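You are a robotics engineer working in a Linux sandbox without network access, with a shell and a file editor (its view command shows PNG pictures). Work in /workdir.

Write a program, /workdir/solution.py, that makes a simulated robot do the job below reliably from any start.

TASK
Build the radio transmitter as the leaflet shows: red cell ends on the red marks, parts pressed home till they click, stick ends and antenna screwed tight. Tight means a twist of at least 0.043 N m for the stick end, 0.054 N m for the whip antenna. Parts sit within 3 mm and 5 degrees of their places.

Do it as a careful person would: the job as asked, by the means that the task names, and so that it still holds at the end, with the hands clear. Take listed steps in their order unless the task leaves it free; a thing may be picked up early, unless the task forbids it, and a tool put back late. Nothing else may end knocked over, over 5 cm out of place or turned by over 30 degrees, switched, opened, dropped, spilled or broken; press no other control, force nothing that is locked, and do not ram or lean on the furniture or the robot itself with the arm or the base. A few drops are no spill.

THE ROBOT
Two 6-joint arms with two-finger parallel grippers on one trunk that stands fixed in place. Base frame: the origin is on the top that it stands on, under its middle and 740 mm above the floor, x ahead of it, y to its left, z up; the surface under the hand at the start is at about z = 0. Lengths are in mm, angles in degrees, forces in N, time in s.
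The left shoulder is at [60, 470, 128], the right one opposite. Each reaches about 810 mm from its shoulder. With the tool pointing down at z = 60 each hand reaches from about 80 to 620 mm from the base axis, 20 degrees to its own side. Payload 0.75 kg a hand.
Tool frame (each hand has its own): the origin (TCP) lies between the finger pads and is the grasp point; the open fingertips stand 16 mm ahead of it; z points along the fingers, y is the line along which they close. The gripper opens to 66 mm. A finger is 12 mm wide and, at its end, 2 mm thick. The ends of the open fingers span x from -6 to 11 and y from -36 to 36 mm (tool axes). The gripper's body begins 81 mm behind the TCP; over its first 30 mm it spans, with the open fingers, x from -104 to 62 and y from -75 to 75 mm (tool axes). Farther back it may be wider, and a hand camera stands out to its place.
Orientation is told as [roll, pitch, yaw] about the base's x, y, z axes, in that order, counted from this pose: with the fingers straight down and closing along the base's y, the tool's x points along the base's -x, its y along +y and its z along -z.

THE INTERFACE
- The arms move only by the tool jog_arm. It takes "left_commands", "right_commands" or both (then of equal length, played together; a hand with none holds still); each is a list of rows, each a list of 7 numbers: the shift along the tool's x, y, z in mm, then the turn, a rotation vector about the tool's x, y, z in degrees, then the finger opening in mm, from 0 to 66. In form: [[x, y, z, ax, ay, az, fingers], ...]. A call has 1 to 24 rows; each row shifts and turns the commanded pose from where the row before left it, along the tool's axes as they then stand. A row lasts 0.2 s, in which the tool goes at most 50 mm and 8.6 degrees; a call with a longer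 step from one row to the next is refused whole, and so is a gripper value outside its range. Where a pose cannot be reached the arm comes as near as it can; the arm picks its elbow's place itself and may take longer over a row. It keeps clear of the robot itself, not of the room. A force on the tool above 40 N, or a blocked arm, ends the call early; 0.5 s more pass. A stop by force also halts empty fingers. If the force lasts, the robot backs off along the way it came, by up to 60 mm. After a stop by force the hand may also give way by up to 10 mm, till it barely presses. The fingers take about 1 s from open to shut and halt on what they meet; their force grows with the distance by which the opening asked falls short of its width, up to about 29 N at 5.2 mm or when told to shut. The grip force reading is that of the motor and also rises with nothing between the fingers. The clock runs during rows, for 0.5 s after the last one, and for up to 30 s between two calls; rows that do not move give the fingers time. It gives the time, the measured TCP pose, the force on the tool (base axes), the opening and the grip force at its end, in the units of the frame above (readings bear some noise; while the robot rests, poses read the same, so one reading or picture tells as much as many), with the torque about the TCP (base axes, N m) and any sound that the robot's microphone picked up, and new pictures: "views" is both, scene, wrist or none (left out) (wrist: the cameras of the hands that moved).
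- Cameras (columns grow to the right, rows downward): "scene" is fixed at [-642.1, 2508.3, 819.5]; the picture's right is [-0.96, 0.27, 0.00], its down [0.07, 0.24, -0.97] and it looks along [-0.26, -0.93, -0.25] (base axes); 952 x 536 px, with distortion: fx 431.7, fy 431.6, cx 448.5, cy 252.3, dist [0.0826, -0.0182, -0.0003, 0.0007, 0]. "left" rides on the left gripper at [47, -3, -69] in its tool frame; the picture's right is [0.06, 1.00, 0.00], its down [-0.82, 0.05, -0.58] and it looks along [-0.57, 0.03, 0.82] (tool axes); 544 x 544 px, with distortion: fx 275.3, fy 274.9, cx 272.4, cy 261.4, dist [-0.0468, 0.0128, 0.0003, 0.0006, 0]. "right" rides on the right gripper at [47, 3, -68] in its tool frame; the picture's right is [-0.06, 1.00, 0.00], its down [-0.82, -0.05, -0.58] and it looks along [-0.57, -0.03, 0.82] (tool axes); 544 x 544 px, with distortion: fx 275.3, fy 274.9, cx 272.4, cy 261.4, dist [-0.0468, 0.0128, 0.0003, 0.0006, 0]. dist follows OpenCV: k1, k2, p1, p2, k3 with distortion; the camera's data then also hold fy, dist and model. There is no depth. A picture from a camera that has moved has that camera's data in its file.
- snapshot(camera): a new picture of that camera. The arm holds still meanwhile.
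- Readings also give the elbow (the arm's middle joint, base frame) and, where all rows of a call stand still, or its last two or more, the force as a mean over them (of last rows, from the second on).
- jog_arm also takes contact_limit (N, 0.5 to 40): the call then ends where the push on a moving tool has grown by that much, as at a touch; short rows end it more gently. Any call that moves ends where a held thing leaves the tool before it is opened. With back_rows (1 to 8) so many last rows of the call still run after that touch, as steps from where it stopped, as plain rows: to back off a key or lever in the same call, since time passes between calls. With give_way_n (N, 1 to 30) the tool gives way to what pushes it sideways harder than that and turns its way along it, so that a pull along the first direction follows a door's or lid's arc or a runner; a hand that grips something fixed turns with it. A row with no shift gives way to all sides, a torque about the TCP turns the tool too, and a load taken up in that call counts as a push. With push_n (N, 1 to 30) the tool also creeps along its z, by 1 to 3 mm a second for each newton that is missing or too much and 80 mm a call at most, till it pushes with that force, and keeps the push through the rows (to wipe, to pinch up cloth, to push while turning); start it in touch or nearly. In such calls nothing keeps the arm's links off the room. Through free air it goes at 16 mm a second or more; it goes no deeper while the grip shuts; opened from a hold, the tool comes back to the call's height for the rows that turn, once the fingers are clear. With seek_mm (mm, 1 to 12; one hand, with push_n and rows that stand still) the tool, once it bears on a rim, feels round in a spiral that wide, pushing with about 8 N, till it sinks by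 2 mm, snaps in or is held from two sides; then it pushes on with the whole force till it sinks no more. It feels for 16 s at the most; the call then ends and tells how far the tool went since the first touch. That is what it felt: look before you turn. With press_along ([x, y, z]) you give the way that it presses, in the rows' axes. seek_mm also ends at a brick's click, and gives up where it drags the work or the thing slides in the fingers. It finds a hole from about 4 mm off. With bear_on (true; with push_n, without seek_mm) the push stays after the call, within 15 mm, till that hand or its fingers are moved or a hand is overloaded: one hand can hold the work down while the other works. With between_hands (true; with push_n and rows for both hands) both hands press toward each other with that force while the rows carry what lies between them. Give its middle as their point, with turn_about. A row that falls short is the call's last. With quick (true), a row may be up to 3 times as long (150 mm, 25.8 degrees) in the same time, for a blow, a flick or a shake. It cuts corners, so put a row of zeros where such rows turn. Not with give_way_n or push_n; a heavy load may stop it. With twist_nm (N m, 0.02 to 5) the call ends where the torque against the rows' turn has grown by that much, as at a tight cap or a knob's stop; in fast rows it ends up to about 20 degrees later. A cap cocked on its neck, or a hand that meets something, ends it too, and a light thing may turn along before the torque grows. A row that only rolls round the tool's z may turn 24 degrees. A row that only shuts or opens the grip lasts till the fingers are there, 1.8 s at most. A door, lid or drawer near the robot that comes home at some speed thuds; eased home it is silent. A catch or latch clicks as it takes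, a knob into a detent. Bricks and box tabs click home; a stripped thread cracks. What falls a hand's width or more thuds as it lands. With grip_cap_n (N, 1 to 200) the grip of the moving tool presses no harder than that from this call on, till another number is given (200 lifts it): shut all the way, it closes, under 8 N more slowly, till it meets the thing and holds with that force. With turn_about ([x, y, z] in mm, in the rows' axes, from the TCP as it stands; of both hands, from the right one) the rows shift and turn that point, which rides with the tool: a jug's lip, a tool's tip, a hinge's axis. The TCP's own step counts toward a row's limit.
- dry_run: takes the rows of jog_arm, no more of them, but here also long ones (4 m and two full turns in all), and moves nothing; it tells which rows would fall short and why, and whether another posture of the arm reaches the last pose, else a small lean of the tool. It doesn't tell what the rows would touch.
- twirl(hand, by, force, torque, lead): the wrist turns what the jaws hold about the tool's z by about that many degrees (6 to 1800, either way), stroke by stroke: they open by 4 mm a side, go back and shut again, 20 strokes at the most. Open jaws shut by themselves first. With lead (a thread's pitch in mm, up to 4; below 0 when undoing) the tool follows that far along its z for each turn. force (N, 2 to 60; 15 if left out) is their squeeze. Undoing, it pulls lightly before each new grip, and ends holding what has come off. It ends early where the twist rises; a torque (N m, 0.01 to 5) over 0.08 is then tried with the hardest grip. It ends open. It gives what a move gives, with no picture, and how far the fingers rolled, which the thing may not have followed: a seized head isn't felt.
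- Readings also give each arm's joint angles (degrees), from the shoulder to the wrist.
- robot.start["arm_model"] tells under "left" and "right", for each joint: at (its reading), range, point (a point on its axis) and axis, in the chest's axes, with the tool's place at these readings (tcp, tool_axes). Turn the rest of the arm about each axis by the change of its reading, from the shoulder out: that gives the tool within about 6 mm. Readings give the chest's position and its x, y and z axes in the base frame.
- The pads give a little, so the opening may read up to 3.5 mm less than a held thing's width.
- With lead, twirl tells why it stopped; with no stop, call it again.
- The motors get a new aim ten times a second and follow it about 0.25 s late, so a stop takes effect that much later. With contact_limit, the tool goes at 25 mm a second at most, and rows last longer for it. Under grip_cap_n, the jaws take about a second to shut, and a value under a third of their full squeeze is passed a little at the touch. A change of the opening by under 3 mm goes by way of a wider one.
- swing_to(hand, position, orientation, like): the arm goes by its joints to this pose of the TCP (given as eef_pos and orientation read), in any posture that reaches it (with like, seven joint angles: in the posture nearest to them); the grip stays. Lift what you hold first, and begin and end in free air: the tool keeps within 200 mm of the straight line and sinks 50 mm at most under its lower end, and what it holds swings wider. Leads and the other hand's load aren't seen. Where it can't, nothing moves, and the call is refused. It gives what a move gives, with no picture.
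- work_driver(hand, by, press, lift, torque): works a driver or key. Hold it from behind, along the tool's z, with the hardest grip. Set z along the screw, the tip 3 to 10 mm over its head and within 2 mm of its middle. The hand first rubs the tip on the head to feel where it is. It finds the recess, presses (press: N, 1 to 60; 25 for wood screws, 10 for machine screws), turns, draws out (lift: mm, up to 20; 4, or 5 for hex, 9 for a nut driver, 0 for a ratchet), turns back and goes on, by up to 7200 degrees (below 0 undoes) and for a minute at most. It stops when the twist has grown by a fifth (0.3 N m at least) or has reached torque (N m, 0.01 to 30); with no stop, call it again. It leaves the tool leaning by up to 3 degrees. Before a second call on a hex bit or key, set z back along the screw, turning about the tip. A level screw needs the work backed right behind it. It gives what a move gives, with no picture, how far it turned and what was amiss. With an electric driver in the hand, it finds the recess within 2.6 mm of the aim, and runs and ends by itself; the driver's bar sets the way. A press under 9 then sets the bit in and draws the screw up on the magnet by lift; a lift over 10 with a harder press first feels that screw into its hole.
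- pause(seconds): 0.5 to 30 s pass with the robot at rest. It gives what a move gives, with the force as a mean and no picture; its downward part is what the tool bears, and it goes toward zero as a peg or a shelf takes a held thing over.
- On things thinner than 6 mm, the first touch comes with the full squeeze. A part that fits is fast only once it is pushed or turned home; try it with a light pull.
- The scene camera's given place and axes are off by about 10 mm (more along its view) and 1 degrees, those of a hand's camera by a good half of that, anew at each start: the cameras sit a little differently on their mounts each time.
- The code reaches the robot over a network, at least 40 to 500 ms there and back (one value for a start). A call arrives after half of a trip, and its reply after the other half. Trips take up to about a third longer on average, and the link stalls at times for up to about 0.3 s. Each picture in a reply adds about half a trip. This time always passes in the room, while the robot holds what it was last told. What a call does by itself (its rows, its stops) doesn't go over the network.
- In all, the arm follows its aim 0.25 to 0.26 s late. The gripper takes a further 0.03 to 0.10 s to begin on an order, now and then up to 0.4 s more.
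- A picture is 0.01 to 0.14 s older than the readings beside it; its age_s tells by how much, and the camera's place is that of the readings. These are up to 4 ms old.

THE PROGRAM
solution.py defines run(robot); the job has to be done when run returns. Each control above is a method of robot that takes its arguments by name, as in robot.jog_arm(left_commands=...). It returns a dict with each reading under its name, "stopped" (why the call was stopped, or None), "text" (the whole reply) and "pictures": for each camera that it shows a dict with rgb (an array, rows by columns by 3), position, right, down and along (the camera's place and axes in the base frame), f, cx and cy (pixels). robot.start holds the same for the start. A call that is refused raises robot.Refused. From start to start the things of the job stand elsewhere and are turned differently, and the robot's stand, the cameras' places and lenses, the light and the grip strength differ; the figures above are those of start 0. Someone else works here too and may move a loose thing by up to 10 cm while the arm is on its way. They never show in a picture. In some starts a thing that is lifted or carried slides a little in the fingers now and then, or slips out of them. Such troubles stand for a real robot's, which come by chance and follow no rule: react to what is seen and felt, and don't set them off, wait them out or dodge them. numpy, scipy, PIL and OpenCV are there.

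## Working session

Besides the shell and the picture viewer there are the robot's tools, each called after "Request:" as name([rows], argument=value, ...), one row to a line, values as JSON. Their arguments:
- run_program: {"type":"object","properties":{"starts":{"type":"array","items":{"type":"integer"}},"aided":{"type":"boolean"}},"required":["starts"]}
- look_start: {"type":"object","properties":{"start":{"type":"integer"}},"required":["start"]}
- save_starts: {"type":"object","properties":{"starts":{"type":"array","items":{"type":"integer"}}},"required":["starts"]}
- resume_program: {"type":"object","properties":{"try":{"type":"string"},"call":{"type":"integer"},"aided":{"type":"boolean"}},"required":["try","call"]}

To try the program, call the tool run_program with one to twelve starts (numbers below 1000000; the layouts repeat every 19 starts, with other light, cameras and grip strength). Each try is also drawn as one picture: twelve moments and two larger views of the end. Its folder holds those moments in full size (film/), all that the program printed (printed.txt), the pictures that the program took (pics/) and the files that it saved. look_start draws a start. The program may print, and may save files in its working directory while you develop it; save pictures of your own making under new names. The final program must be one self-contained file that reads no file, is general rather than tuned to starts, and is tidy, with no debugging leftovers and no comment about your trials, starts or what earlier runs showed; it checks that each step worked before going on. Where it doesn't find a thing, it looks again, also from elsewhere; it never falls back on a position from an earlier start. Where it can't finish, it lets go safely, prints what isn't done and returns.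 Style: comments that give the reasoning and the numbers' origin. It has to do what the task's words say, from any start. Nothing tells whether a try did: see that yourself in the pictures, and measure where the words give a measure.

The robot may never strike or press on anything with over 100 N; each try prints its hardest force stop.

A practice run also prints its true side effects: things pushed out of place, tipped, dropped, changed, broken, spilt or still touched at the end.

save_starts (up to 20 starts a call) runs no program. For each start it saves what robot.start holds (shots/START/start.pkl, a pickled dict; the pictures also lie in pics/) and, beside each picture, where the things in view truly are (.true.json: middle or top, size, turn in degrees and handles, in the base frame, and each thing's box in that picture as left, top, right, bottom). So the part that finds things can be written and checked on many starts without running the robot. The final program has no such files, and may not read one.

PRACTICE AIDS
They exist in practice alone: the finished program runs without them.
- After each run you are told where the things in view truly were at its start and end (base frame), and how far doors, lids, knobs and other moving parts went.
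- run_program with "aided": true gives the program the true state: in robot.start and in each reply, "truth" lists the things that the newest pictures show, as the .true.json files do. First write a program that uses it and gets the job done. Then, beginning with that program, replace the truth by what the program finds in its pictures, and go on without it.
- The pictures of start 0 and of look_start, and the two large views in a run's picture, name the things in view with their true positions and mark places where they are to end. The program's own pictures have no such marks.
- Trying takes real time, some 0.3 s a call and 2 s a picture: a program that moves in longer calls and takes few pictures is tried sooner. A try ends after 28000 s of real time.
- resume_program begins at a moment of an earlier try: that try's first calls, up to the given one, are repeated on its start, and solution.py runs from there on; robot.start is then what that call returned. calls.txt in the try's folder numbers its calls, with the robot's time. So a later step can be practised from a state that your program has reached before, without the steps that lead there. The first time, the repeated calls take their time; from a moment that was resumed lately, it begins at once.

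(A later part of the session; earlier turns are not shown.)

```bash
cd /workdir && wc -l src/* && cat src/a_geometry.py src/b_vision.py
```

```text
  100 src/a_geometry.py
  296 src/b_vision.py
  218 src/c_shapes.py
  127 src/d_chain.py
  234 src/e_arm.py
   98 src/f_survey.py
  155 src/g_table.py
  142 src/h_plan.py
  259 src/i_hand.py
  230 src/j_job.py
 1859 total
from dataclasses import dataclass, field
from functools import lru_cache
from itertools import islice, product

import cv2
import numpy as np
from scipy import ndimage
from scipy.spatial.transform import Rotation

# ---------------------------------------------------------------- geometry
# Poses are 4x4 matrices; lengths are in mm, angles in degrees, forces in N.

X, Y, Z = np.eye(3)
FINGERS_DOWN = np.diag([-1.0, 1.0, -1.0])  # the tool's axes at roll = pitch = yaw = 0


def unit(vector):
    vector = np.asarray(vector, float)
    return vector / np.maximum(np.linalg.norm(vector, axis=-1, keepdims=True), 1e-12)


def frame(rotation=np.eye(3), place=(0, 0, 0)):
    pose = np.eye(4)
    pose[:3, :3], pose[:3, 3] = rotation, place
    return pose


def inverse(pose):
    return frame(pose[:3, :3].T, -pose[:3, :3].T @ pose[:3, 3])


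def turn(vector):
    return cv2.Rodrigues(np.radians(np.asarray(vector, float)))[0]


def turn_vector(rotation):
    return Rotation.from_matrix(rotation[:3, :3]).as_rotvec(degrees=True)


def step(change):
    """The pose that three shifts and a rotation vector stand for."""
    return frame(turn(change[3:]), change[:3])


def gap(start, end):
    """The step from one pose to another, in the axes of the first."""
    between = inverse(start) @ end
    return np.r_[between[:3, 3], turn_vector(between)]


def apply(pose, points):
    return np.asarray(points, float) @ pose[:3, :3].T + pose[:3, 3]


def level(x, y, z=0.0, yaw=0.0):
    return frame(turn(Z * yaw), (x, y, z))


def yaw_of(pose):
    return np.degrees(np.arctan2(pose[1, 0] - pose[0, 1], pose[0, 0] + pose[1, 1]))


def lean_of(pose):
    return np.degrees(np.arccos(np.clip(abs(pose[2, 2]), 0, 1)))


def shifted(pose, shift):
    return frame(place=shift) @ pose


def leaned(pose, point, axis, angle):
    """A pose turned about an axis through a point."""
    return frame(turn(unit(axis) * angle), point) @ shifted(pose, -np.asarray(point, float))


def upright(x, y, z, yaw):
    """The tool pointing straight down; at yaw 0 its camera is behind it and looks along the base's x."""
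    return frame(turn(Z * yaw) @ FINGERS_DOWN, (x, y, z))


def around(axis, shares):
    """Directions at right angles to an axis, at a column of shares of a full turn."""
    first = unit(np.cross(axis, Y if abs(axis[1]) < 0.9 else X))
    return np.cos(2 * np.pi * shares) * first + np.sin(2 * np.pi * shares) * np.cross(axis, first)


def distance(first, second):
    """How far apart two poses are over the table."""
    return np.linalg.norm(first[:2, 3] - second[:2, 3])


def wrapped(angle, period=360):
    return (angle + period / 2) % period - period / 2


def ramp(value, low, high):
    """0 at low, 1 at high, and no further."""
    return np.clip((value - low) / (high - low), 0, 1)


# ---------------------------------------------------------------- pictures
# A tint says how the logarithm of the colour changes on crossing an edge into a thing.  Ratios
# of colours hardly depend on the light or on a camera's colour cast.

ANY = np.zeros(3)
LIGHT = unit([1, 1, 1])
DARK = -LIGHT
# Hues sum to zero, so that a mere change from light to dark does not count for them.
RED = unit([1, -0.5, -0.5])
GREEN = unit([-0.7, 1, -0.3])
YELLOW = unit([0.6, 0.4, -1])
BLUE = unit([-1, 0, 1])
PURPLE = unit([0.25, -1, 0.75])
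BLACK_LEVEL = 20  # added before taking logarithms, so that grain in the dark counts for little


def agreement(change, tint):
    """How strongly a change of log colour speaks for an edge of this tint."""
    return np.where(tint.any(-1), (change * tint).sum(-1), 0.6 * np.linalg.norm(change, axis=-1))


class Picture:
    """One picture of a hand camera.  Its poses are those of things in the camera's frame."""

    def __init__(self, shot):
        self.colours = cv2.GaussianBlur(shot["rgb"].astype(np.float32), (0, 0), 0.7)
        self.focal = np.array([shot["f"], shot["fy"]])
        self.centre = np.array([shot["cx"], shot["cy"]])
        self.distortion = np.array(shot["dist"], float)
        axes = np.array([shot["right"], shot["down"], shot["along"]]).T
        self.read_pose = frame(Rotation.from_matrix(axes).as_matrix(), shot["position"])
        self.free = np.ones(self.colours.shape[:2], np.uint8)  # not covered by the fingers
        self.camera = None  # the camera's calibrated pose in the base frame

    def project(self, points):
        flat = np.clip(points[..., :2] / np.maximum(points[..., 2:], 1.0), -2, 2)
        k1, k2, p1, p2, k3 = self.distortion
        x, y = flat[..., :1], flat[..., 1:]
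        r2 = x * x + y * y
        skew = np.concatenate([2 * p1 * x * y + p2 * (r2 + 2 * x * x),
                               2 * p2 * x * y + p1 * (r2 + 2 * y * y)], -1)
        return (flat * (1 + r2 * (k1 + r2 * (k2 + r2 * k3))) + skew) * self.focal + self.centre

    def rays(self, pixels):
        matrix = np.r_[np.c_[np.diag(self.focal), self.centre], [Z]]
        pixels = np.asarray(pixels, float).reshape(-1, 1, 2)
        flat = cv2.undistortPoints(pixels, matrix, self.distortion)[:, 0]
        return np.c_[flat, np.ones(len(flat))]

    def sample(self, pixels, image=None):
        """Colours at a two-dimensional array of pixels."""
        pixels = pixels.astype(np.float32)
        return cv2.remap(self.colours if image is None else image, pixels[..., 0], pixels[..., 1],
                         cv2.INTER_LINEAR, borderMode=cv2.BORDER_REPLICATE)

    def shows(self, pixels):
        size = np.array(self.free.shape[::-1])
        inside = ((pixels > 3) & (pixels < size - 4)).all(-1)
        index = np.clip(pixels, 0, size - 1).astype(int)
        return inside & (self.free[index[..., 1], index[..., 0]] > 0)

    def edges(self, pixels, normals, tints, reach):
        """Along each normal, the offset and strength of the likeliest edge within reach."""
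        along = np.arange(-reach - 1.5, reach + 1.6, 0.5)
        line = pixels[:, None] + along[:, None] * normals[:, None]
        across = normals[:, None, ::-1] * (-1.2, 1.2)
        profile = (self.sample(line) + self.sample(line + across) + self.sample(line - across)) / 3
        ahead, behind, along = profile[:, 4:], profile[:, :-4], along[2:-2]
        size = np.linalg.norm(ahead - behind, axis=2)
        strength = agreement(np.log((ahead + BLACK_LEVEL) / (behind + BLACK_LEVEL)), tints[:, None])
        peak = (size[:, 1:-1] >= size[:, :-2]) & (size[:, 1:-1] > size[:, 2:])
        nearness = np.exp(-0.5 * (along[1:-1] / (0.8 * reach)) ** 2)
        merit = peak * np.clip(strength[:, 1:-1], 0, 0.5) * nearness
        row, best = np.arange(len(pixels)), merit.argmax(1) + 1
        before, top, after = (size[row, best + k] for k in (-1, 0, 1))
        between = 0.25 * (before - after) / np.minimum(before - 2 * top + after, -1e-6)
        found = merit[row, best - 1] > 0
        return along[best] + found * between, found * strength[row, best]


# ---------------------------------------------------------------- shapes

class Shape:
    """A thing as the edges to look for and the convex solids that hide edges behind them.

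    An edge point is six vectors: place, tangent, the side that the tint is told for, the tint,
    and the normals of the two faces that meet there (equal for a mark on one face).
    """

    PLANES = 12  # every solid is kept as this many half-spaces

    def __init__(self, spacing=1.0):
        self.spacing = spacing
        self.edges = np.zeros((0, 6, 3))
        self.rounds = []  # cones and cylinders, whose outline depends on the eye
        self.solids = np.zeros((0, self.PLANES, 4))

    @staticmethod
    def _stack(*vectors):
        return np.stack(np.broadcast_arrays(*(np.asarray(v, float) for v in vectors)), 1)

    def _spread(self, length):
        count = max(int(length / self.spacing + 0.25), 2)
        return ((np.arange(count) + 1) / (count + 1))[:, None]

    def line(self, start, end, side, tint, faces=(Z, Z)):
        run = np.subtract(end, start)
        points = start + self._spread(np.linalg.norm(run)) * run
        self.edges = np.r_[self.edges, self._stack(points, unit(run), side, tint, *faces)]

    def patch(self, x, y, z, half_x, half_y, tint):
        """A level rectangle that differs from its surroundings by the tint."""
        for out, half_out, run in ((X, half_x, Y * half_y), (Y, half_y, X * half_x)):
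            for sign in (-1, 1):
                middle = np.array([x, y, z]) + sign * half_out * out
                self.line(middle - run, middle + run, -sign * out, tint)

    def ring(self, middle, radius, tint, axis=Z, rim=False):
        """A disc that differs from its surroundings, or the rim at the end of a cylinder."""
        out = around(axis, self._spread(2 * np.pi * radius))
        side, second_face = (-out - axis, out) if rim else (-out, axis)
        points = self._stack(middle + radius * out, np.cross(axis, out), side, tint, axis, second_face)
        self.edges = np.r_[self.edges, points]

    def band(self, middle, radius, tint, axis):
        """A line round a cylinder, beyond which its colour changes by the tint."""
        out = around(axis, self._spread(2 * np.pi * radius))
        self.edges = np.r_[self.edges, self._stack(middle + radius * out, np.cross(axis, out), axis, tint, out, out)]

    def solid(self, normals, points):
        planes = np.c_[normals, (np.asarray(normals) * points).sum(1)]
        self.solids = np.r_[self.solids, [np.resize(planes, (self.PLANES, 4))]]

    def box(self, xs, ys, zs, tint=None):
        """A block; without a tint it only hides things."""
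        low, high = np.sort([xs, ys, zs], axis=1).T
        self.solid(np.r_[np.eye(3), -np.eye(3)], [high] * 3 + [low] * 3)
        if tint is None:
            return
        middle, half = (low + high) / 2, (high - low) / 2
        for run, first, second in ((X, Y, Z), (Y, Z, X), (Z, X, Y)):
            for a, b in product((first, -first), (second, -second)):
                centre = middle + (a + b) * half
                self.line(centre - run * half, centre + run * half, -a - b, tint, (a, b))

    def cone(self, start, end, radii, tint=None, rims=(True, True)):
        """A cylinder or a cone with the given radii at its two ends."""
        start, end = np.array(start, float), np.array(end, float)
        radii = np.broadcast_to(radii, 2)
        axis = unit(end - start)
        out = around(axis, np.linspace(0, 1, self.PLANES - 2, endpoint=False)[:, None])
        slope = (radii[0] - radii[1]) / np.linalg.norm(end - start)
        # The prism is kept inside the true surface, so that it does not hide its own outline.
        self.solid(np.r_[out + 0.93 * slope * axis, [axis, -axis]],
                   np.r_[start + 0.93 * radii[0] * out, [end, start]])
        if tint is None:
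            return
        self.rounds.append((start, end, radii, tint))
        for middle, radius, way, wanted in zip((start, end), radii, (-axis, axis), rims):
            if wanted:
                self.ring(middle, radius, tint, way, rim=True)

    def add(self, other, pose, edges=True):
        """Take in another shape at a pose; without its edges it only hides things."""
        rotation = pose[:3, :3]
        normals = other.solids[..., :3] @ rotation.T
        self.solids = np.r_[self.solids, np.dstack([normals, other.solids[..., 3] + normals @ pose[:3, 3]])]
        if edges:
            moved = other.edges[::max(round(self.spacing / other.spacing), 1)] @ rotation.T
            moved[:, 0] += pose[:3, 3]
            moved[:, 3] = moved[:, 3] @ rotation
            self.edges = np.r_[self.edges, moved]
            self.rounds += [(apply(pose, a), apply(pose, b), r, t) for a, b, r, t in other.rounds]
        return self

    def _flanks(self, eye):
        """The two lines along which each cone is seen edge on."""
        for start, end, radii, tint in self.rounds:
            axis, length = unit(end - start), np.linalg.norm(end - start)
            height = (eye - start) @ axis
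            aside = eye - start - height * axis
            cosine = (radii[0] + (radii[1] - radii[0]) * height / length) / max(np.linalg.norm(aside), 1e-6)
            if abs(cosine) < 0.95:
                for sine in np.sqrt(1 - cosine ** 2) * np.array([-1, 1]):
                    out = cosine * unit(aside) + sine * np.cross(axis, unit(aside))
                    foot, run = start + radii[0] * out, end - start + (radii[1] - radii[0]) * out
                    facing = unit(eye - foot)
                    yield self._stack(foot + self._spread(length) * run, unit(run), -out, tint, facing, facing)

    def hides(self, eye, points):
        """Which of the points lie behind one of the solids."""
        rays = points - eye
        rate = rays @ self.solids[..., :3].reshape(-1, 3).T
        rate = rate.reshape(len(points), len(self.solids), self.PLANES) + 1e-9
        crossing = (self.solids[..., 3] - self.solids[..., :3] @ eye) / rate
        enter = np.where(rate < 0, crossing, 0).max(2, initial=0)
        leave = np.where(rate > 0, crossing, 1).min(2, initial=1)
        return ((leave - enter) * np.linalg.norm(rays, axis=1)[:, None] > 0.6).any(1)

    def outline(self, picture, pose, clipped=True):
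        """The edge points in view: places, pixels, normals in the picture, tints and weights."""
        eye = inverse(pose)[:3, 3]
        edges = np.concatenate([self.edges, *self._flanks(eye)])
        facing = (edges[:, 4:] * unit(eye - edges[:, :1])).sum(2) > 0.08
        seen = apply(pose, edges[:, 0])
        pixels = picture.project(seen)
        keep = facing.any(1) & (seen[:, 2] > 20) & (picture.shows(pixels) if clipped else True)
        keep[keep] = ~self.hides(eye, edges[keep, 0])
        points, tangents, sides, tints, first, second = edges[keep].transpose(1, 0, 2)
        pixels = pixels[keep]
        # Between two faces that are both in view there is only a change of shade.
        crease = facing[keep].all(1) & ((first * second).sum(1) < 0.9)
        run = (picture.project(apply(pose, points + 0.1 * tangents)) - pixels) / 0.1
        normals = unit(run[:, ::-1] * (-1, 1))
        inward = picture.project(apply(pose, points + 0.1 * sides)) - pixels
        normals *= np.where((normals * inward).sum(1) < 0, -1, 1)[:, None]
        # Points closer than 4 px share their errors, so they share one vote.
        weights = np.minimum(np.linalg.norm(run, axis=1) * self.spacing / 4, 1)
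        return points, pixels, normals, tints * ~crease[:, None], weights * np.where(crease, 0.4, 1)


@dataclass
class Fit:
    pose: np.ndarray
    support: float = 0.0  # the share of the expected edges that were found
    votes: float = 0.0  # how much edge that is, in stretches of 4 px
    information: np.ndarray = field(default_factory=lambda: np.zeros((6, 6)))  # about the pose


EDGE_NOISE = 0.5  # px; several times the scatter of one edge point, as neighbours err alike


def edge_equations(picture, shape, pose, reach):
    """Edge points with the pixels where they were found, and how these move with the pose."""
    points, pixels, normals, tints, weights = shape.outline(picture, pose)
    if len(points) < 6:
        return None
    offsets, strength = picture.edges(pixels, normals, tints, reach)
    slope = np.stack([((picture.project(apply(pose, points + 0.05 * axis)) - pixels) * normals).sum(1) / 0.05
                      for axis in (X, Y, Z)], 1)
    jacobian = np.c_[slope, np.radians(np.cross(points, slope))]
    return points, pixels + offsets[:, None] * normals, normals, jacobian, weights, np.clip(strength / 0.25, 0, 1)


def fit_edges(picture, shape, pose, prior, expected=None, reaches=(6, 4, 2.5, 2)):
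    """The pose at which the shape's edges lie best on the picture's.

    The prior is an information matrix, in the shape's axes, about the expected pose.
    """
    expected = pose if expected is None else expected
    for reach in reaches:
        equations = edge_equations(picture, shape, pose, reach)
        if equations is None:
            return Fit(pose)
        points, found, normals, jacobian, weights, clear = equations
        for _ in range(3):
            misses = ((found - picture.project(apply(pose, points))) * normals).sum(1)
            trust = weights * clear / (1 + (3.5 * misses / reach) ** 2) ** 2 / EDGE_NOISE ** 2
            information = jacobian.T @ (jacobian * trust[:, None])
            pull = jacobian.T @ (trust * misses) + prior @ gap(pose, expected)
            pose = pose @ step(np.linalg.solve(information + prior, pull))
    votes = (weights * (np.abs(misses) < 1) * (clear > 0.35)).sum()
    return Fit(pose, votes / weights.sum(), votes, information)


def grid(*runs):
    """All sums of steps along some directions; a run is (direction, half span, step)."""
    lines = [np.arange(-(span // pitch), span // pitch + 1)[:, None] * pitch * np.asarray(way)
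             for way, span, pitch in runs]
    return np.array([sum(steps) for steps in product(*lines)])


def search_edges(picture, shape, poses, shifts, blur, count=3):
    """The few best of some trial poses, each tried with all shifts (in the camera's axes)."""
    logs = cv2.GaussianBlur(np.log(picture.colours + BLACK_LEVEL), (0, 0), 0.5 * blur)
    ranked = []
    for pose in poses:
        points, pixels, normals, tints, weights = shape.outline(picture, pose, clipped=False)
        near = np.flatnonzero((np.abs(pixels - picture.centre) < 1.2 * picture.centre).all(1))
        if len(near) < 6:
            continue
        some = near[::len(near) // 120 + 1]
        moved, inward = picture.project(apply(pose, points[some]) + shifts[:, None]), blur * normals[some]
        change = picture.sample(moved + inward, logs) - picture.sample(moved - inward, logs)
        merit = np.clip(agreement(change, tints[some]), -0.3, 0.6) * picture.shows(moved) @ weights[some]
        ranked.append((merit.max() * len(near) / len(some), shifted(pose, shifts[merit.argmax()])))
    return [pose for _, pose in sorted(ranked, key=lambda entry: -entry[0])[:count]]


def spread(shifts, turns, axes=np.eye(4)):
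    """The information matrix of errors with these standard deviations along and about axes."""
    both = np.kron(np.eye(2), axes[:3, :3])
    deviations = np.r_[np.broadcast_to(shifts, 3), np.broadcast_to(turns, 3)]
    return both @ np.diag(deviations ** -2.0) @ both.T
```

```bash
cd /workdir && cat src/c_shapes.py
```

```text
# ---------------------------------------------------------------- the kit
# Sizes were measured in close pictures of the kit.  A part's origin is the middle of its
# underside.  The case's x runs along its long side, its y toward the row of the antenna.

FLOOR, TIER, DECK = 20.0, 20.4, 30.0  # heights of the pocket floors, the cell tier, the white deck


def case_shape():
    shape = Shape(2.0)
    shape.patch(0, 28.5, DECK, 94, 44.5, LIGHT)
    shape.patch(0, 12, DECK, 22.4, 17.4, DARK)  # the screen's pocket and its gold contact
    shape.patch(0, 12, 20.7, 9.4, 1.7, LIGHT)
    for sign in (-1, 1):
        shape.patch(sign * 56, 16, DECK, 20.4, 20.4, DARK)  # a gimbal's pocket and contact
        shape.patch(sign * 56, 16, 20.7, 9.4, 1.7, LIGHT)
        shape.patch(sign * 78, 59, DECK, 8.4, 7.4, DARK)  # a button's pocket
        shape.patch(sign * 40 + 15, -42, TIER, 6.15, 8.15, RED)  # a cell's red mark
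        shape.box((sign * 22.4, sign * 35.6), (-16, 73), (FLOOR, DECK))
        shape.box((sign * 76.4, sign * 94), (-16, 51), (FLOOR, DECK))
        shape.box((sign * 73, sign * 77), (-53.2, -30.8), (TIER, 33.5))
    shape.box((-94, 94), (-16, -5.4), (FLOOR, DECK))
    shape.box((-69, 69), (36.4, 73), (FLOOR, DECK))
    shape.box((-7, 7), (-53.2, -30.8), (TIER, 33.5))
    return shape


def block_shape(half_x, half_y, height, tint, spacing=1.0):
    shape = Shape(spacing)
    shape.box((-half_x, half_x), (-half_y, half_y), (0, height), tint)
    return shape


def turned_shape(heights, radii, tint, rims=(True, True)):
    shape = Shape(0.7)
    shape.cone(Z * heights[0], Z * heights[1], radii, tint, rims)
    return shape


def screen_shape():
    shape = block_shape(21.75, 16.8, 20.1, DARK)
    shape.patch(0, 3.2, 20.5, 18.6, 10.65, LIGHT)
    for x, tint in ((-12.4, RED), (0, LIGHT), (12.4, LIGHT)):
        shape.patch(x, -12.15, 20.5, 3.6, 2.65, tint)
    return shape


def button_shape():
    shape = block_shape(7.7, 6.75, 20.2, GREEN, 0.7)
    shape.cone(Z * 20.2, Z * 26.2, 3.2, DARK, rims=(False, True))
    shape.ring(Z * 22.8, 5.0, -GREEN)
    return shape


def gimbal_shape():
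    shape = block_shape(19.9, 19.9, 21, DARK)
    shape.cone(Z * 21, Z * 25.3, 11)
    shape.ring(Z * 25.3, 11, LIGHT)
    shape.cone(Z * 28, Z * 36, 4, ANY, rims=(False, False))
    shape.cone(Z * 36, Z * 46, 2, ANY, rims=(False, False))
    return shape


def bezel_shape():
    shape = block_shape(25.75, 25.75, 16.3, BLUE)
    shape.ring(Z * 16.3, 15.95, -BLUE)
    return shape


def cell_shape():
    shape, axis = Shape(), Z * 8.8
    shape.cone(axis - 32.7 * X, axis + 19.6 * X, 8.8, PURPLE, rims=(True, False))
    shape.cone(axis + 19.6 * X, axis + 30.8 * X, 8.8, RED, rims=(False, True))  # a nub stands out from it
    shape.band(axis + 19.6 * X, 8.8, unit([0.4, 0, -1]), X)
    return shape


def cover_shape():
    shape = block_shape(80.8, 14.5, 21.1, ANY, 1.5)  # in the hand's shadow the table is no lighter than it
    for x in range(-12, 13, 4):  # its grille
        shape.patch(x, 0, 21.9, 0.85, 9.9, DARK)
    return shape


def antenna_shape(in_holder=False):
    shape = turned_shape((28, 84), (6.3, 4.1), DARK, rims=(False, True))
    shape.cone(Z * 14.8, Z * 28, 6.3)
    if in_holder:
        shape.cone(Z * -5, Z * 0, 18.2, ANY, rims=(True, False))
        shape.cone(Z * 0, Z * 14.8, 12)
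        shape.ring(Z * 14.8, 12, LIGHT)
        shape.ring(Z * 14.8, 8.25, DARK)
    else:
        shape.cone(Z * 0, Z * 14.8, 6.8, YELLOW, rims=(True, False))
        shape.band(Z * 14.8, 6.8, unit([-1, -0.8, -0.2]), Z)
    return shape


@dataclass(eq=False)
class Kind:
    name: str
    shape: Shape
    size: tuple  # length, width and height of its body
    symmetry: int  # the turn after which it looks the same; 0 if it is round
    grip: float  # the fingertips' height over its underside: they must clear the case
    sites: list  # where its middle belongs on the case
    # Heights of its underside: where it lands beside its place, below which it is surely in its
    # place, and where it is home (for a screw: where its thread begins).
    rim: float
    gate: float
    seat: float
    stem: float = 0.0  # the height of a knob or stick that stands on its body
    twist: float = 0.0  # N m that count as tight, if it is screwed on

    @property
    def top(self):
        return max(self.size[2], self.stem)

    @property
    def lift(self):
        """How far the fingers rise from their grip to be clear of its top."""
        return self.top - self.grip + 6

    @property
    def hover(self):
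        """How far they rise for the camera to see all of it."""
        return max(self.lift + 8, 40)


def pair(x, y):
    return [(-x, y), (x, y)]


SCREEN = Kind("screen", screen_shape(), (44, 34, 21), 360, 13, [(0, 12)], DECK, 28.3, FLOOR)
BUTTON = Kind("button", button_shape(), (16, 14, 20), 180, 13, pair(78, 59), DECK, 28, FLOOR, stem=27)
WHEEL = Kind("wheel", turned_shape((0, 14.4), 8.45, YELLOW), (17, 17, 15), 0, 4, pair(42, 59), 40, 36.5, DECK)
CELL = Kind("cell", cell_shape(), (65, 17.5, 17.5), 360, 3.5, pair(40, -42), 33.5, 27.3, TIER)
COVER = Kind("cover", cover_shape(), (161, 29, 22), 180, 10, [(0, -42)], 34.5, 30, TIER)
GIMBAL = Kind("gimbal", gimbal_shape(), (40, 40, 21), 90, 13, pair(56, 16), DECK, 27, FLOOR, stem=46)
BEZEL = Kind("bezel", bezel_shape(), (52, 52, 16), 90, 5, pair(56, 16), 41, 36, DECK)
END = Kind("stick end", turned_shape((0, 14.7), 6.85, RED), (14, 14, 15), 0, 4, pair(56, 16), 66, 64.3, 62,
           twist=0.043)
ANTENNA = Kind("antenna", antenna_shape(), (13, 13, 85), 0, 20, [(0, 59)], 39, 36.3, 33, twist=0.054)
LEAFLET = [SCREEN, BUTTON, WHEEL, CELL, COVER, GIMBAL, BEZEL, END, ANTENNA]  # its steps, in order
CASE = case_shape()


@dataclass(eq=False)
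class Stance:
    """A way in which a part may be found on the table."""
    kind: Kind
    colour: tuple  # direction (degrees) and distance of its colour from the table's; None for grey
    shape: Shape = None
    size: tuple = None
    rest: np.ndarray = field(default_factory=frame)  # its pose if it stood at the table's origin
    afar: Shape = None  # its shape without the details that only close pictures show

    def __post_init__(self):
        self.shape, self.size = self.shape or self.kind.shape, self.size or self.kind.size
        self.afar = self.afar or self.shape


# The largest come first, so that a cell's red end is not taken for a stick end.
STANCES = [Stance(COVER, None, afar=block_shape(80.8, 14.5, 21.1, DARK, 1.5)),
           Stance(BEZEL, (-114, 0.66)), Stance(SCREEN, None), Stance(GIMBAL, None),
           Stance(CELL, (-72, 0.46)), Stance(ANTENNA, (64, 0.17), antenna_shape(True), (32, 32, 20), level(0, 0, 5)),
           Stance(WHEEL, (84, 0.62)), Stance(BUTTON, (179, 0.4), afar=block_shape(7.7, 6.75, 20.2, unit(GREEN + DARK / 2))),
           Stance(END, (33, 0.7)), Stance(ANTENNA, (72, 0.3))]
STANDING = {stance.kind: stance for stance in STANCES}


# ---------------------------------------------------------------- the gripper

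OPEN = 66.0
TIP = 16.0  # the fingertips stand this far ahead of the TCP
PAD_MIDDLE = 2.5  # along the tool's x, near the tips


def finger_lines(width):
    """For each finger: its upper outline and its lower inner edge, both from the tip backward."""
    lines = np.array([[(8.0, 2.1, 16), (16.25, 19.8, -25)], [(-1.0, -0.25, 16), (-16.05, 3.95, -25)]])
    return [(sign, (lines + Y * width / 2) * (1, sign, 1)) for sign in (-1, 1)]


def finger_shape(width):
    shape = Shape(1.5)
    for sign, (upper, lower) in finger_lines(width):
        up, down, tip = upper[1] - upper[0], lower[1] - lower[0], np.array([3.5, sign * (width / 2 - 0.2), 14.9])
        shape.line(upper[0] + 0.06 * up, upper[0] + 0.7 * up, -X - Z, DARK, (X, X))
        shape.line(lower[0] + 0.03 * down, lower[0] + 1.2 * down, sign * Y, DARK, (X, X))
        shape.line(tip + 4.5 * X, tip - 4.5 * X, sign * Y, DARK, (X, X))
    return shape


def mask_fingers(picture, tool, width):
    """Mark what the fingers and their brackets cover; the tool's pose is in the camera's frame."""
    covered = np.zeros_like(picture.free)
    for sign, lines in finger_lines(width):
        outer, inner = (picture.project(apply(tool, np.linspace(a, a + 1.6 * (b - a), 30))) for a, b in lines)
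        # The brackets spread sideways from 40 px below the tips.
        shoulder = outer[outer[:, 1] < outer[0, 1] + 40]
        border = picture.centre[0] + sign * 1000
        polygon = np.r_[shoulder, [(border, shoulder[-1, 1]), (border, 1500), (inner[-1, 0], 1500)], inner[::-1]]
        cv2.fillPoly(covered, [polygon.round().astype(np.int32)], 1)
    picture.free = 1 - cv2.dilate(covered, np.ones((7, 7)))


@lru_cache
def gripper_points(opening):
    """Points on the outside of the fingers, the camera and the gripper's body, in the tool's frame."""
    back = np.array([0, 4, 9, 15, 22, 30, 41, 55, 70, 85])[:, None, None]
    edges = np.array([(-1.4, 0, TIP), (-1.4, 2, TIP), (3.4, 2, TIP), (8.2, 2, TIP), (8.2, 0, TIP)])
    flare = np.array([(-0.36, 0, -1), (-0.36, 0.43, -1), (0, 0.43, -1), (0.2, 0.43, -1), (0.2, 0, -1)])
    finger = (edges + back * flare).reshape(-1, 3) + Y * opening / 2
    camera = (47, 0, -55) + grid((X, 15, 15), (Y, 24, 12))
    body = (-21, 0, -81) + grid((X, 83, 13.8), (Y, 75, 15))
    return np.r_[finger, finger * (1, -1, 1), camera, body]
```

```bash
cd /workdir && cat src/d_chain.py src/e_arm.py
```

```text
# ---------------------------------------------------------------- kinematics

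JOINTS = [0, 1, 3, 4, 5, 6]  # of the seven angles read; the third is a placeholder
# How far the true arm may differ from its readings: six joint offsets, shift and tilt of the
# shoulder, sag of each joint under the arm's weight, shift and turn of the camera on its mount.
OFFSETS, SHOULDER, SAG, MOUNT = slice(0, 6), slice(6, 12), slice(12, 18), slice(18, 24)
ERROR_SPREAD = np.array([1, 0.8, 0.8, 2.5, 2.5, 3, 1.5, 1.5, 1.5, 0.5, 0.5, 0.01,
                         0.01, 0.3, 0.3, 0.3, 0.3, 0.01, 5, 5, 12, 0.6, 0.6, 0.6])


class Chain:
    """One arm's kinematics: as the motors tell them, and as they truly are."""

    def __init__(self, start, side):
        model, chest = start["arm_model"][side], np.array(start["chest position"])
        self.home = np.array(model["at"])[JOINTS]
        self.ranges = np.array(model["range"])[JOINTS]
        self.points = np.array(model["point"])[JOINTS] + chest
        self.axes = unit(np.array(model["axis"])[JOINTS])
        self.tool_at_home = frame(Rotation.from_matrix(np.array(model["tool_axes"]).T).as_matrix(),
                                  np.array(model["tcp"]) + chest)
        self.shoulder = self.points[1]
        self.given_mount = inverse(read_pose(start, side)) @ Picture(start["pictures"][side]).read_pose
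        self.errors = np.zeros(len(ERROR_SPREAD))

    def links(self, joints):
        """The tool's pose and each joint's point and axis, by the motors."""
        moved, points, axes = np.eye(4), [], []
        for point, axis, angle in zip(self.points, self.axes, joints - self.home):
            points.append(apply(moved, point))
            axes.append(moved[:3, :3] @ axis)
            rotation = turn(axis * angle)
            moved = moved @ frame(rotation, point - rotation @ point)
        return moved @ self.tool_at_home, np.array(points), np.array(axes)

    def told(self, joints):
        return self.links(joints)[0]

    def levers(self, joints):
        """The weight's pull on each joint, about 1 with the link held out level."""
        tool, points, axes = self.links(joints)
        hand = apply(tool, (30, 0, -90))
        return (np.cross(hand - points, -Z) * axes).sum(1) / (600, 600, 300, 100, 100, 100)

    def bent(self, joints):
        return joints + self.errors[OFFSETS] + self.errors[SAG] * self.levers(joints)

    def true(self, joints):
        stand = frame(place=self.shoulder) @ step(self.errors[SHOULDER]) @ frame(place=-self.shoulder)
        return stand @ self.told(self.bent(joints))

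    def mount(self):
        return self.given_mount @ step(self.errors[MOUNT])

    def camera_slopes(self, joints):
        """How the camera moves, in its own axes, with each of the errors."""
        tool, points, axes = self.links(self.bent(joints))
        camera = tool @ self.mount()
        place = camera[:3, 3]
        by_joint = np.c_[np.radians(np.cross(axes, place - points)), axes]
        by_stand = np.r_[np.eye(3, 6), np.c_[np.radians(np.cross(np.eye(3), place - self.shoulder)), np.eye(3)]]
        moves = np.r_[by_joint, by_stand, by_joint * self.levers(joints)[:, None]]
        return np.r_[moves @ np.kron(np.eye(2), camera[:3, :3]), np.eye(6)].T

    def solve(self, target, joints, forward):
        """Joint angles near the given ones that bring the tool to the target, or None."""
        for _ in range(25):
            tool, (_, points, axes) = forward(joints), self.links(joints)
            miss = np.r_[target[:3, 3] - tool[:3, 3], turn_vector(target[:3, :3] @ tool[:3, :3].T)]
            if np.abs(miss).max() < 0.01:
                return joints
            slopes = np.c_[np.radians(np.cross(axes, tool[:3, 3] - points)), axes].T
            change = np.linalg.solve(slopes.T @ slopes + 1e-3 * np.eye(6), slopes.T @ miss)
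            joints = joints + change * min(1, 30 / np.abs(change).max())
        return None


def read_pose(reply, side):
    rotation = Rotation.from_euler("xyz", reply[side + "_orientation"], degrees=True).as_matrix()
    return frame(rotation @ FINGERS_DOWN, reply[side + "_eef_pos"])


def carry(pose):
    """The matrix that takes a small step in a pose's axes to the same step in its parent's."""
    rotation = pose[:3, :3]
    lever = np.radians(np.cross(pose[:3, 3], rotation.T).T)
    return np.block([[rotation, lever], [np.zeros((3, 3)), rotation]])


def loosened(information, shifts, turns):
    """Information about a pose after further errors of these sizes are added."""
    slack = np.linalg.inv(spread(shifts, turns))
    return information @ np.linalg.inv(np.eye(6) + slack @ information)


def calibrate(sights, fingers, case):
    """Fit the arms' errors and the case's pose to all sights of the case and of the fingers.

    A sight is (chain, joints, fit of the case); fingers holds a fit of them for each chain.
    Returns the case's pose and, for each sight, how badly it agrees.
    """
    chains, size = list(fingers), len(ERROR_SPREAD)
    for _ in range(5):
        errors = np.concatenate([chain.errors for chain in chains] + [np.zeros(3)])
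        normal = np.diag(np.r_[np.tile(ERROR_SPREAD, len(chains)), 100, 100, 100] ** -2.0)
        pull, disagreement = -normal @ errors, []
        for chain, joints, fit in [(chain, None, fingers[chain]) for chain in chains] + sights:
            slopes, own = np.zeros((6, len(errors))), chains.index(chain) * size + np.arange(size)
            if joints is None:
                expected, information = inverse(chain.mount()), loosened(fit.information, 0.15, 0.1)
                slopes[:, own[MOUNT]] = -carry(inverse(expected))
            else:
                expected = inverse(chain.true(joints) @ chain.mount()) @ case
                information = loosened(fit.information, 0.35, 0.1)  # what the arm model leaves out
                slopes[:, own] = -carry(inverse(expected)) @ chain.camera_slopes(joints)
                slopes[[0, 1, 5], [-3, -2, -1]] = 1
            miss = gap(expected, fit.pose)
            disagreement.append(np.sqrt(miss @ information @ miss / 6))
            normal += slopes.T @ information @ slopes
            pull += slopes.T @ information @ miss
        change = np.linalg.solve(normal, pull)
        for chain, part in zip(chains, change[:-3].reshape(len(chains), size)):
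            chain.errors = chain.errors + part
        case = case @ level(*change[-3:-1], yaw=change[-1])
    return case, np.array(disagreement[len(chains):])


# ---------------------------------------------------------------- one arm

REACH, FULL_REACH = 597.0, 603.0  # from shoulder to wrist: as planned for, and at a pinch; it is straight at 606
# By how much each joint comes to rest short of its command, going down and going up in angle,
# and what the arm's weight adds to that at the shoulder.  Both were fitted to free moves.
LAG = np.array([[-0.15, -0.75, -0.85, -0.1, -0.2, -0.1], [0.15, 0.2, -0.05, 0.15, 0.25, 0.2]])
WEIGHT_LAG = np.outer([-2.2, -0.8], np.eye(6)[1])
STILL = np.array([0.02, 0.03, 0.04, 0.06, 0.06, 0.15])  # joint errors worth about 0.2 mm at the tool
STIFFNESS = np.array([0.75, 4.63, 3.96, 1.37, 0.65, 0.18])  # N m per degree, from the joints' give under load
HOLD = np.zeros(6)  # a row that stands still


class Trouble(Exception):
    """A step did not work out; whoever asked for it may try it another way."""


class Arm:
    """Moves one arm to true poses, in spite of its friction, and takes its pictures."""

    def __init__(self, robot, side):
        self.robot, self.side, self.chain = robot, side, Chain(robot.start, side)
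        self.wrist_in_tool = apply(inverse(self.chain.tool_at_home), self.chain.points[4])
        self.clockwise = -np.sign(self.chain.axes[5, 2])  # the last joint's sense; the arms mirror each other
        self.opening = OPEN
        self.aim = None  # the commanded joint angles, where they are known
        self.learnt = np.zeros_like(LAG)
        self.rising = np.zeros(6, int)
        self.sounds = ""  # all that was heard since this was last emptied
        self.take(robot.start)

    def take(self, reply):
        """Note a reply.  The pose is read ten times finer than the joints, so they come from it."""
        self.reply, self.width = reply, reply[self.side + "_width"]
        self.sounds += str(reply.get("heard") or "")
        rough = np.array(reply[self.side + "_joint angles"])[JOINTS]
        fine = self.chain.solve(read_pose(reply, self.side), rough, self.chain.told)
        self.joints = rough if fine is None else fine
        self.pose = self.chain.true(self.joints)
        return reply

    def stretch(self, pose):
        return np.linalg.norm(apply(pose, self.wrist_in_tool) - self.chain.shoulder)

    def bearing(self, pose):
        """The compass direction from the shoulder to the wrist."""
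        x, y, _ = apply(pose, self.wrist_in_tool) - self.chain.shoulder
        return np.degrees(np.arctan2(y, x))

    def roll(self, pose):
        """Roughly the last joint's angle at a pose."""
        return self.clockwise * wrapped(self.bearing(pose) - yaw_of(pose @ frame(FINGERS_DOWN)))

    def pulled_in(self, pose, stretch=REACH - 8):
        """The pose, moved toward the shoulder over the table as far as the reach requires."""
        x, y, z = apply(pose, self.wrist_in_tool) - self.chain.shoulder
        excess = np.hypot(x, y) - np.sqrt(max(stretch ** 2 - z ** 2, 0))
        return shifted(pose, -unit((x, y, 0)) * max(excess, 0))

    def leaned_out(self, pose):
        """The pose, with its fingertips kept and its wrist leaned toward the shoulder as the reach requires."""
        axis = np.cross(turn(Z * self.bearing(pose)) @ X, Z)
        options = (leaned(pose, apply(pose, Z * (TIP - 4)), axis, lean) for lean in np.arange(0, 40, 0.5))
        return next((option for option in options if self.stretch(option) < REACH - 1), pose)

    def posture(self, pose):
        """The elbow-up joint angles for a pose, or None if it is out of reach."""
        if self.stretch(pose) > FULL_REACH:
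            return None
        seed = np.array([self.bearing(pose) * self.chain.axes[0, 2], 20, 70, 0, 80, self.roll(pose)])
        joints = self.chain.solve(pose, seed, self.chain.true)
        low, high = self.chain.ranges.T
        return None if joints is None or (joints < low + 3).any() or (joints > high - 3).any() else joints

    def call(self, control, **arguments):
        try:
            return self.take(control(**arguments))
        except self.robot.Refused as refusal:
            self.aim = None
            raise Trouble(f"a move of the {self.side} arm was refused: {refusal}") from None

    def jog(self, steps, **options):
        rows = [[*map(float, change), float(self.opening)] for change in steps]
        return self.call(self.robot.jog_arm, **{self.side + "_commands": rows}, **options)

    def lags(self, joints):
        return LAG + WEIGHT_LAG * self.chain.levers(joints) + self.learnt

    def regain_aim(self):
        """A call that is stopped leaves the command somewhere unknown; a swing sets it anew."""
        self.aim = self.joints + self.lags(self.joints)[self.rising, range(6)]
        told = self.chain.told(self.aim)
        angles = Rotation.from_matrix(told[:3, :3] @ FINGERS_DOWN).as_euler("xyz", degrees=True)
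        self.call(self.robot.swing_to, hand=self.side, position=told[:3, 3].tolist(), orientation=angles.tolist(),
                  like=np.insert(self.aim, 2, 0).tolist())

    def follow(self, aims, rest, views="none"):
        """Command joint angles one after the other, as rows within the limits of a row."""
        steps, last = [], self.chain.told(self.aim)
        for pose in map(self.chain.told, aims):
            change = gap(last, pose)
            parts = int(max(np.linalg.norm(change[:3]) / 49, np.linalg.norm(change[3:]) / 8.4)) + 1
            poses = [last @ step(change * k / parts) for k in range(parts + 1)]
            steps += [gap(a, b) for a, b in zip(poses, poses[1:])]
            last = pose
        steps += [HOLD] * rest
        self.aim = None
        for first in range(0, len(steps), 24):
            reply = self.jog(steps[first:first + 24], views=views if first + 24 >= len(steps) else "none")
            if reply["stopped"] or "out of reach" in reply["text"]:
                raise Trouble(f"the {self.side} arm was stopped: {reply['stopped']}")
        self.aim = aims[-1]

    def path(self, targets, paces):
        """Joint angles along straight lines through the targets, a row apart."""
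        path, start = [], self.joints
        for target, pace in zip(targets, np.broadcast_to(paces, len(targets))):
            end = self.posture(target)
            if end is None:
                raise Trouble("a pose is out of reach")
            origin, swing = self.chain.true(start), end - start
            turning = np.linalg.norm(gap(origin, self.chain.true(start + swing / 10))[3:]) * 10
            run = target[:3, 3] - origin[:3, 3]
            count = int(max(np.linalg.norm(run) / pace, turning / 6.5)) + 1
            for share in np.arange(1, count) / count:
                between = frame(self.chain.true(start + share * swing)[:3, :3], origin[:3, 3] + share * run)
                joints = self.chain.solve(between, start + share * swing, self.chain.true)
                path.append(start + share * swing if joints is None else joints)
            path.append(end)
            start = end
        return path

    def move(self, *targets, pace=40, rest=3, views="none", free=True):
        """Go through the targets, at mm a row.  Each joint is commanded past its goal by its lag.

        The lags are learnt from each move through free air.  Three rows of rest let the arm settle.
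        """
        if self.aim is None:
            self.regain_aim()
        if distance(self.pose, targets[-1]) > 100:
            self.learnt /= 2  # it was learnt for another posture
        aims, goal, turned_at = [self.aim], self.joints.copy(), self.joints.copy()
        for joints in self.path(targets, pace):
            moving = np.abs(joints - goal) > STILL
            rising = np.where(moving, joints > goal, self.rising).astype(int)
            turned_at = np.where(rising != self.rising, goal, turned_at)
            goal, self.rising = np.where(moving, joints, goal), rising
            aims.append(np.where(moving, goal + self.lags(goal)[rising, range(6)], aims[-1]))
        before = self.joints  # DEV
        self.follow(aims[1:], rest, views)
        keep('move', self.side, dict(aims=np.array(aims), before=before, joints=self.joints, goal=goal, rising=self.rising, turned_at=turned_at, free=free, rest=rest, levers=self.chain.levers(goal), learnt=self.learnt, miss=self.miss(targets[-1]), width=self.width, opening=self.opening), None, None, None)  # DEV
        if free and rest >= 3:
            # What a joint lacks tells most about the way that it went, and something about the other.
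            lacking = np.clip(self.aim - self.joints - self.lags(goal)[self.rising, range(6)], -0.8, 0.8)
            shares = np.where(np.arange(2)[:, None] == self.rising, 0.7, 0.45)
            self.learnt = np.clip(self.learnt + shares * lacking * (np.abs(goal - turned_at) > STILL), -1.5, 1.5)

    def miss(self, target):
        """How far the fingertips are from where they should be: sideways, in height, in angle."""
        offset = apply(self.pose, Z * TIP) - apply(target, Z * TIP)
        return np.hypot(*offset[:2]), abs(offset[2]), np.linalg.norm(gap(self.pose, target)[3:])

    def settle(self, target, within, tries=3):
        """Go to a pose nearby, and correct until the readings agree with it."""
        for _ in range(tries):
            if np.less(self.miss(target), within).all():
                return
            self.move(target, pace=8)

    def bear(self, force, point, rest=3):
        """Press straight down at a point: each joint is commanded to give its share of the load.

        A deeper command along a straight line would push sideways too, as the arm gives unevenly.
        """
        if self.aim is None:
            self.regain_aim()
        _, points, axes = self.chain.links(self.chain.bent(self.joints))
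        torques = np.cross(axes, point - points) @ (-Z * force) / 1000
        self.follow(np.linspace(self.aim, self.joints + self.lags(self.joints).mean(0) + torques / STIFFNESS, 4)[1:], rest)

    def spin(self, roll, pace=23.5, **options):
        """Set the fingers, then turn the last joint alone; tell whether that was stopped."""
        if self.aim is None:
            self.regain_aim()
        aim, self.aim = self.aim, None
        angle = roll - self.clockwise * aim[5]
        rows = int(abs(angle) / pace) + 1
        if self.jog([HOLD] + [np.r_[0, 0, 0, Z * angle / rows]] * rows + [HOLD], **options)["stopped"]:
            self.regain_aim()  # at once, as the arm sags without the lead on its command
            return True
        self.aim, self.rising[5] = np.r_[aim[:5], self.clockwise * roll], self.clockwise * angle > 0
        return False

    def grip(self, opening, squeeze=200):
        self.opening = min(opening, OPEN)
        self.jog([HOLD], grip_cap_n=squeeze)

    def picture(self):
        """The picture that came with the last reply, with the camera's true pose."""
        picture = Picture(self.reply["pictures"][self.side])
        picture.camera = self.pose @ self.chain.mount()
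        mask_fingers(picture, inverse(self.chain.mount()), self.width)
        return picture

    def look(self, *targets, **options):
        if targets:
            self.move(*targets, views="wrist", **options)
        else:
            self.jog([HOLD], views="wrist")
        return self.picture()


def find_fingers(chain, views):
    """Where the tool is in its camera's frame, from pictures of the fingers at several openings."""
    expected, prior = inverse(chain.given_mount), spread(15, 0.7)

    def refine(pose):
        for reaches in ((12, 8, 5), (5, 3), (2, 2)):
            result = Fit(pose)
            for picture, shape in views:
                centre = pose if result.votes else frame(expected[:3, :3], pose[:3, 3])
                fit = fit_edges(picture, shape, pose, prior + result.information, centre, reaches)
                result = Fit(fit.pose, result.support + fit.support / len(views), result.votes + fit.votes,
                             result.information + fit.information)
                pose = fit.pose
        return result

    for picture, _ in views:
        picture.free[:] = 1
    # Dark things behind a finger can mislead the search in one picture, so each has its try.
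    shifts = grid((X, 14, 2), (Y, 14, 2), (Z, 33, 3))
    return max((refine(search_edges(picture, shape, [expected], shifts, 6)[0]) for picture, shape in views),
               key=lambda fit: fit.support)
```

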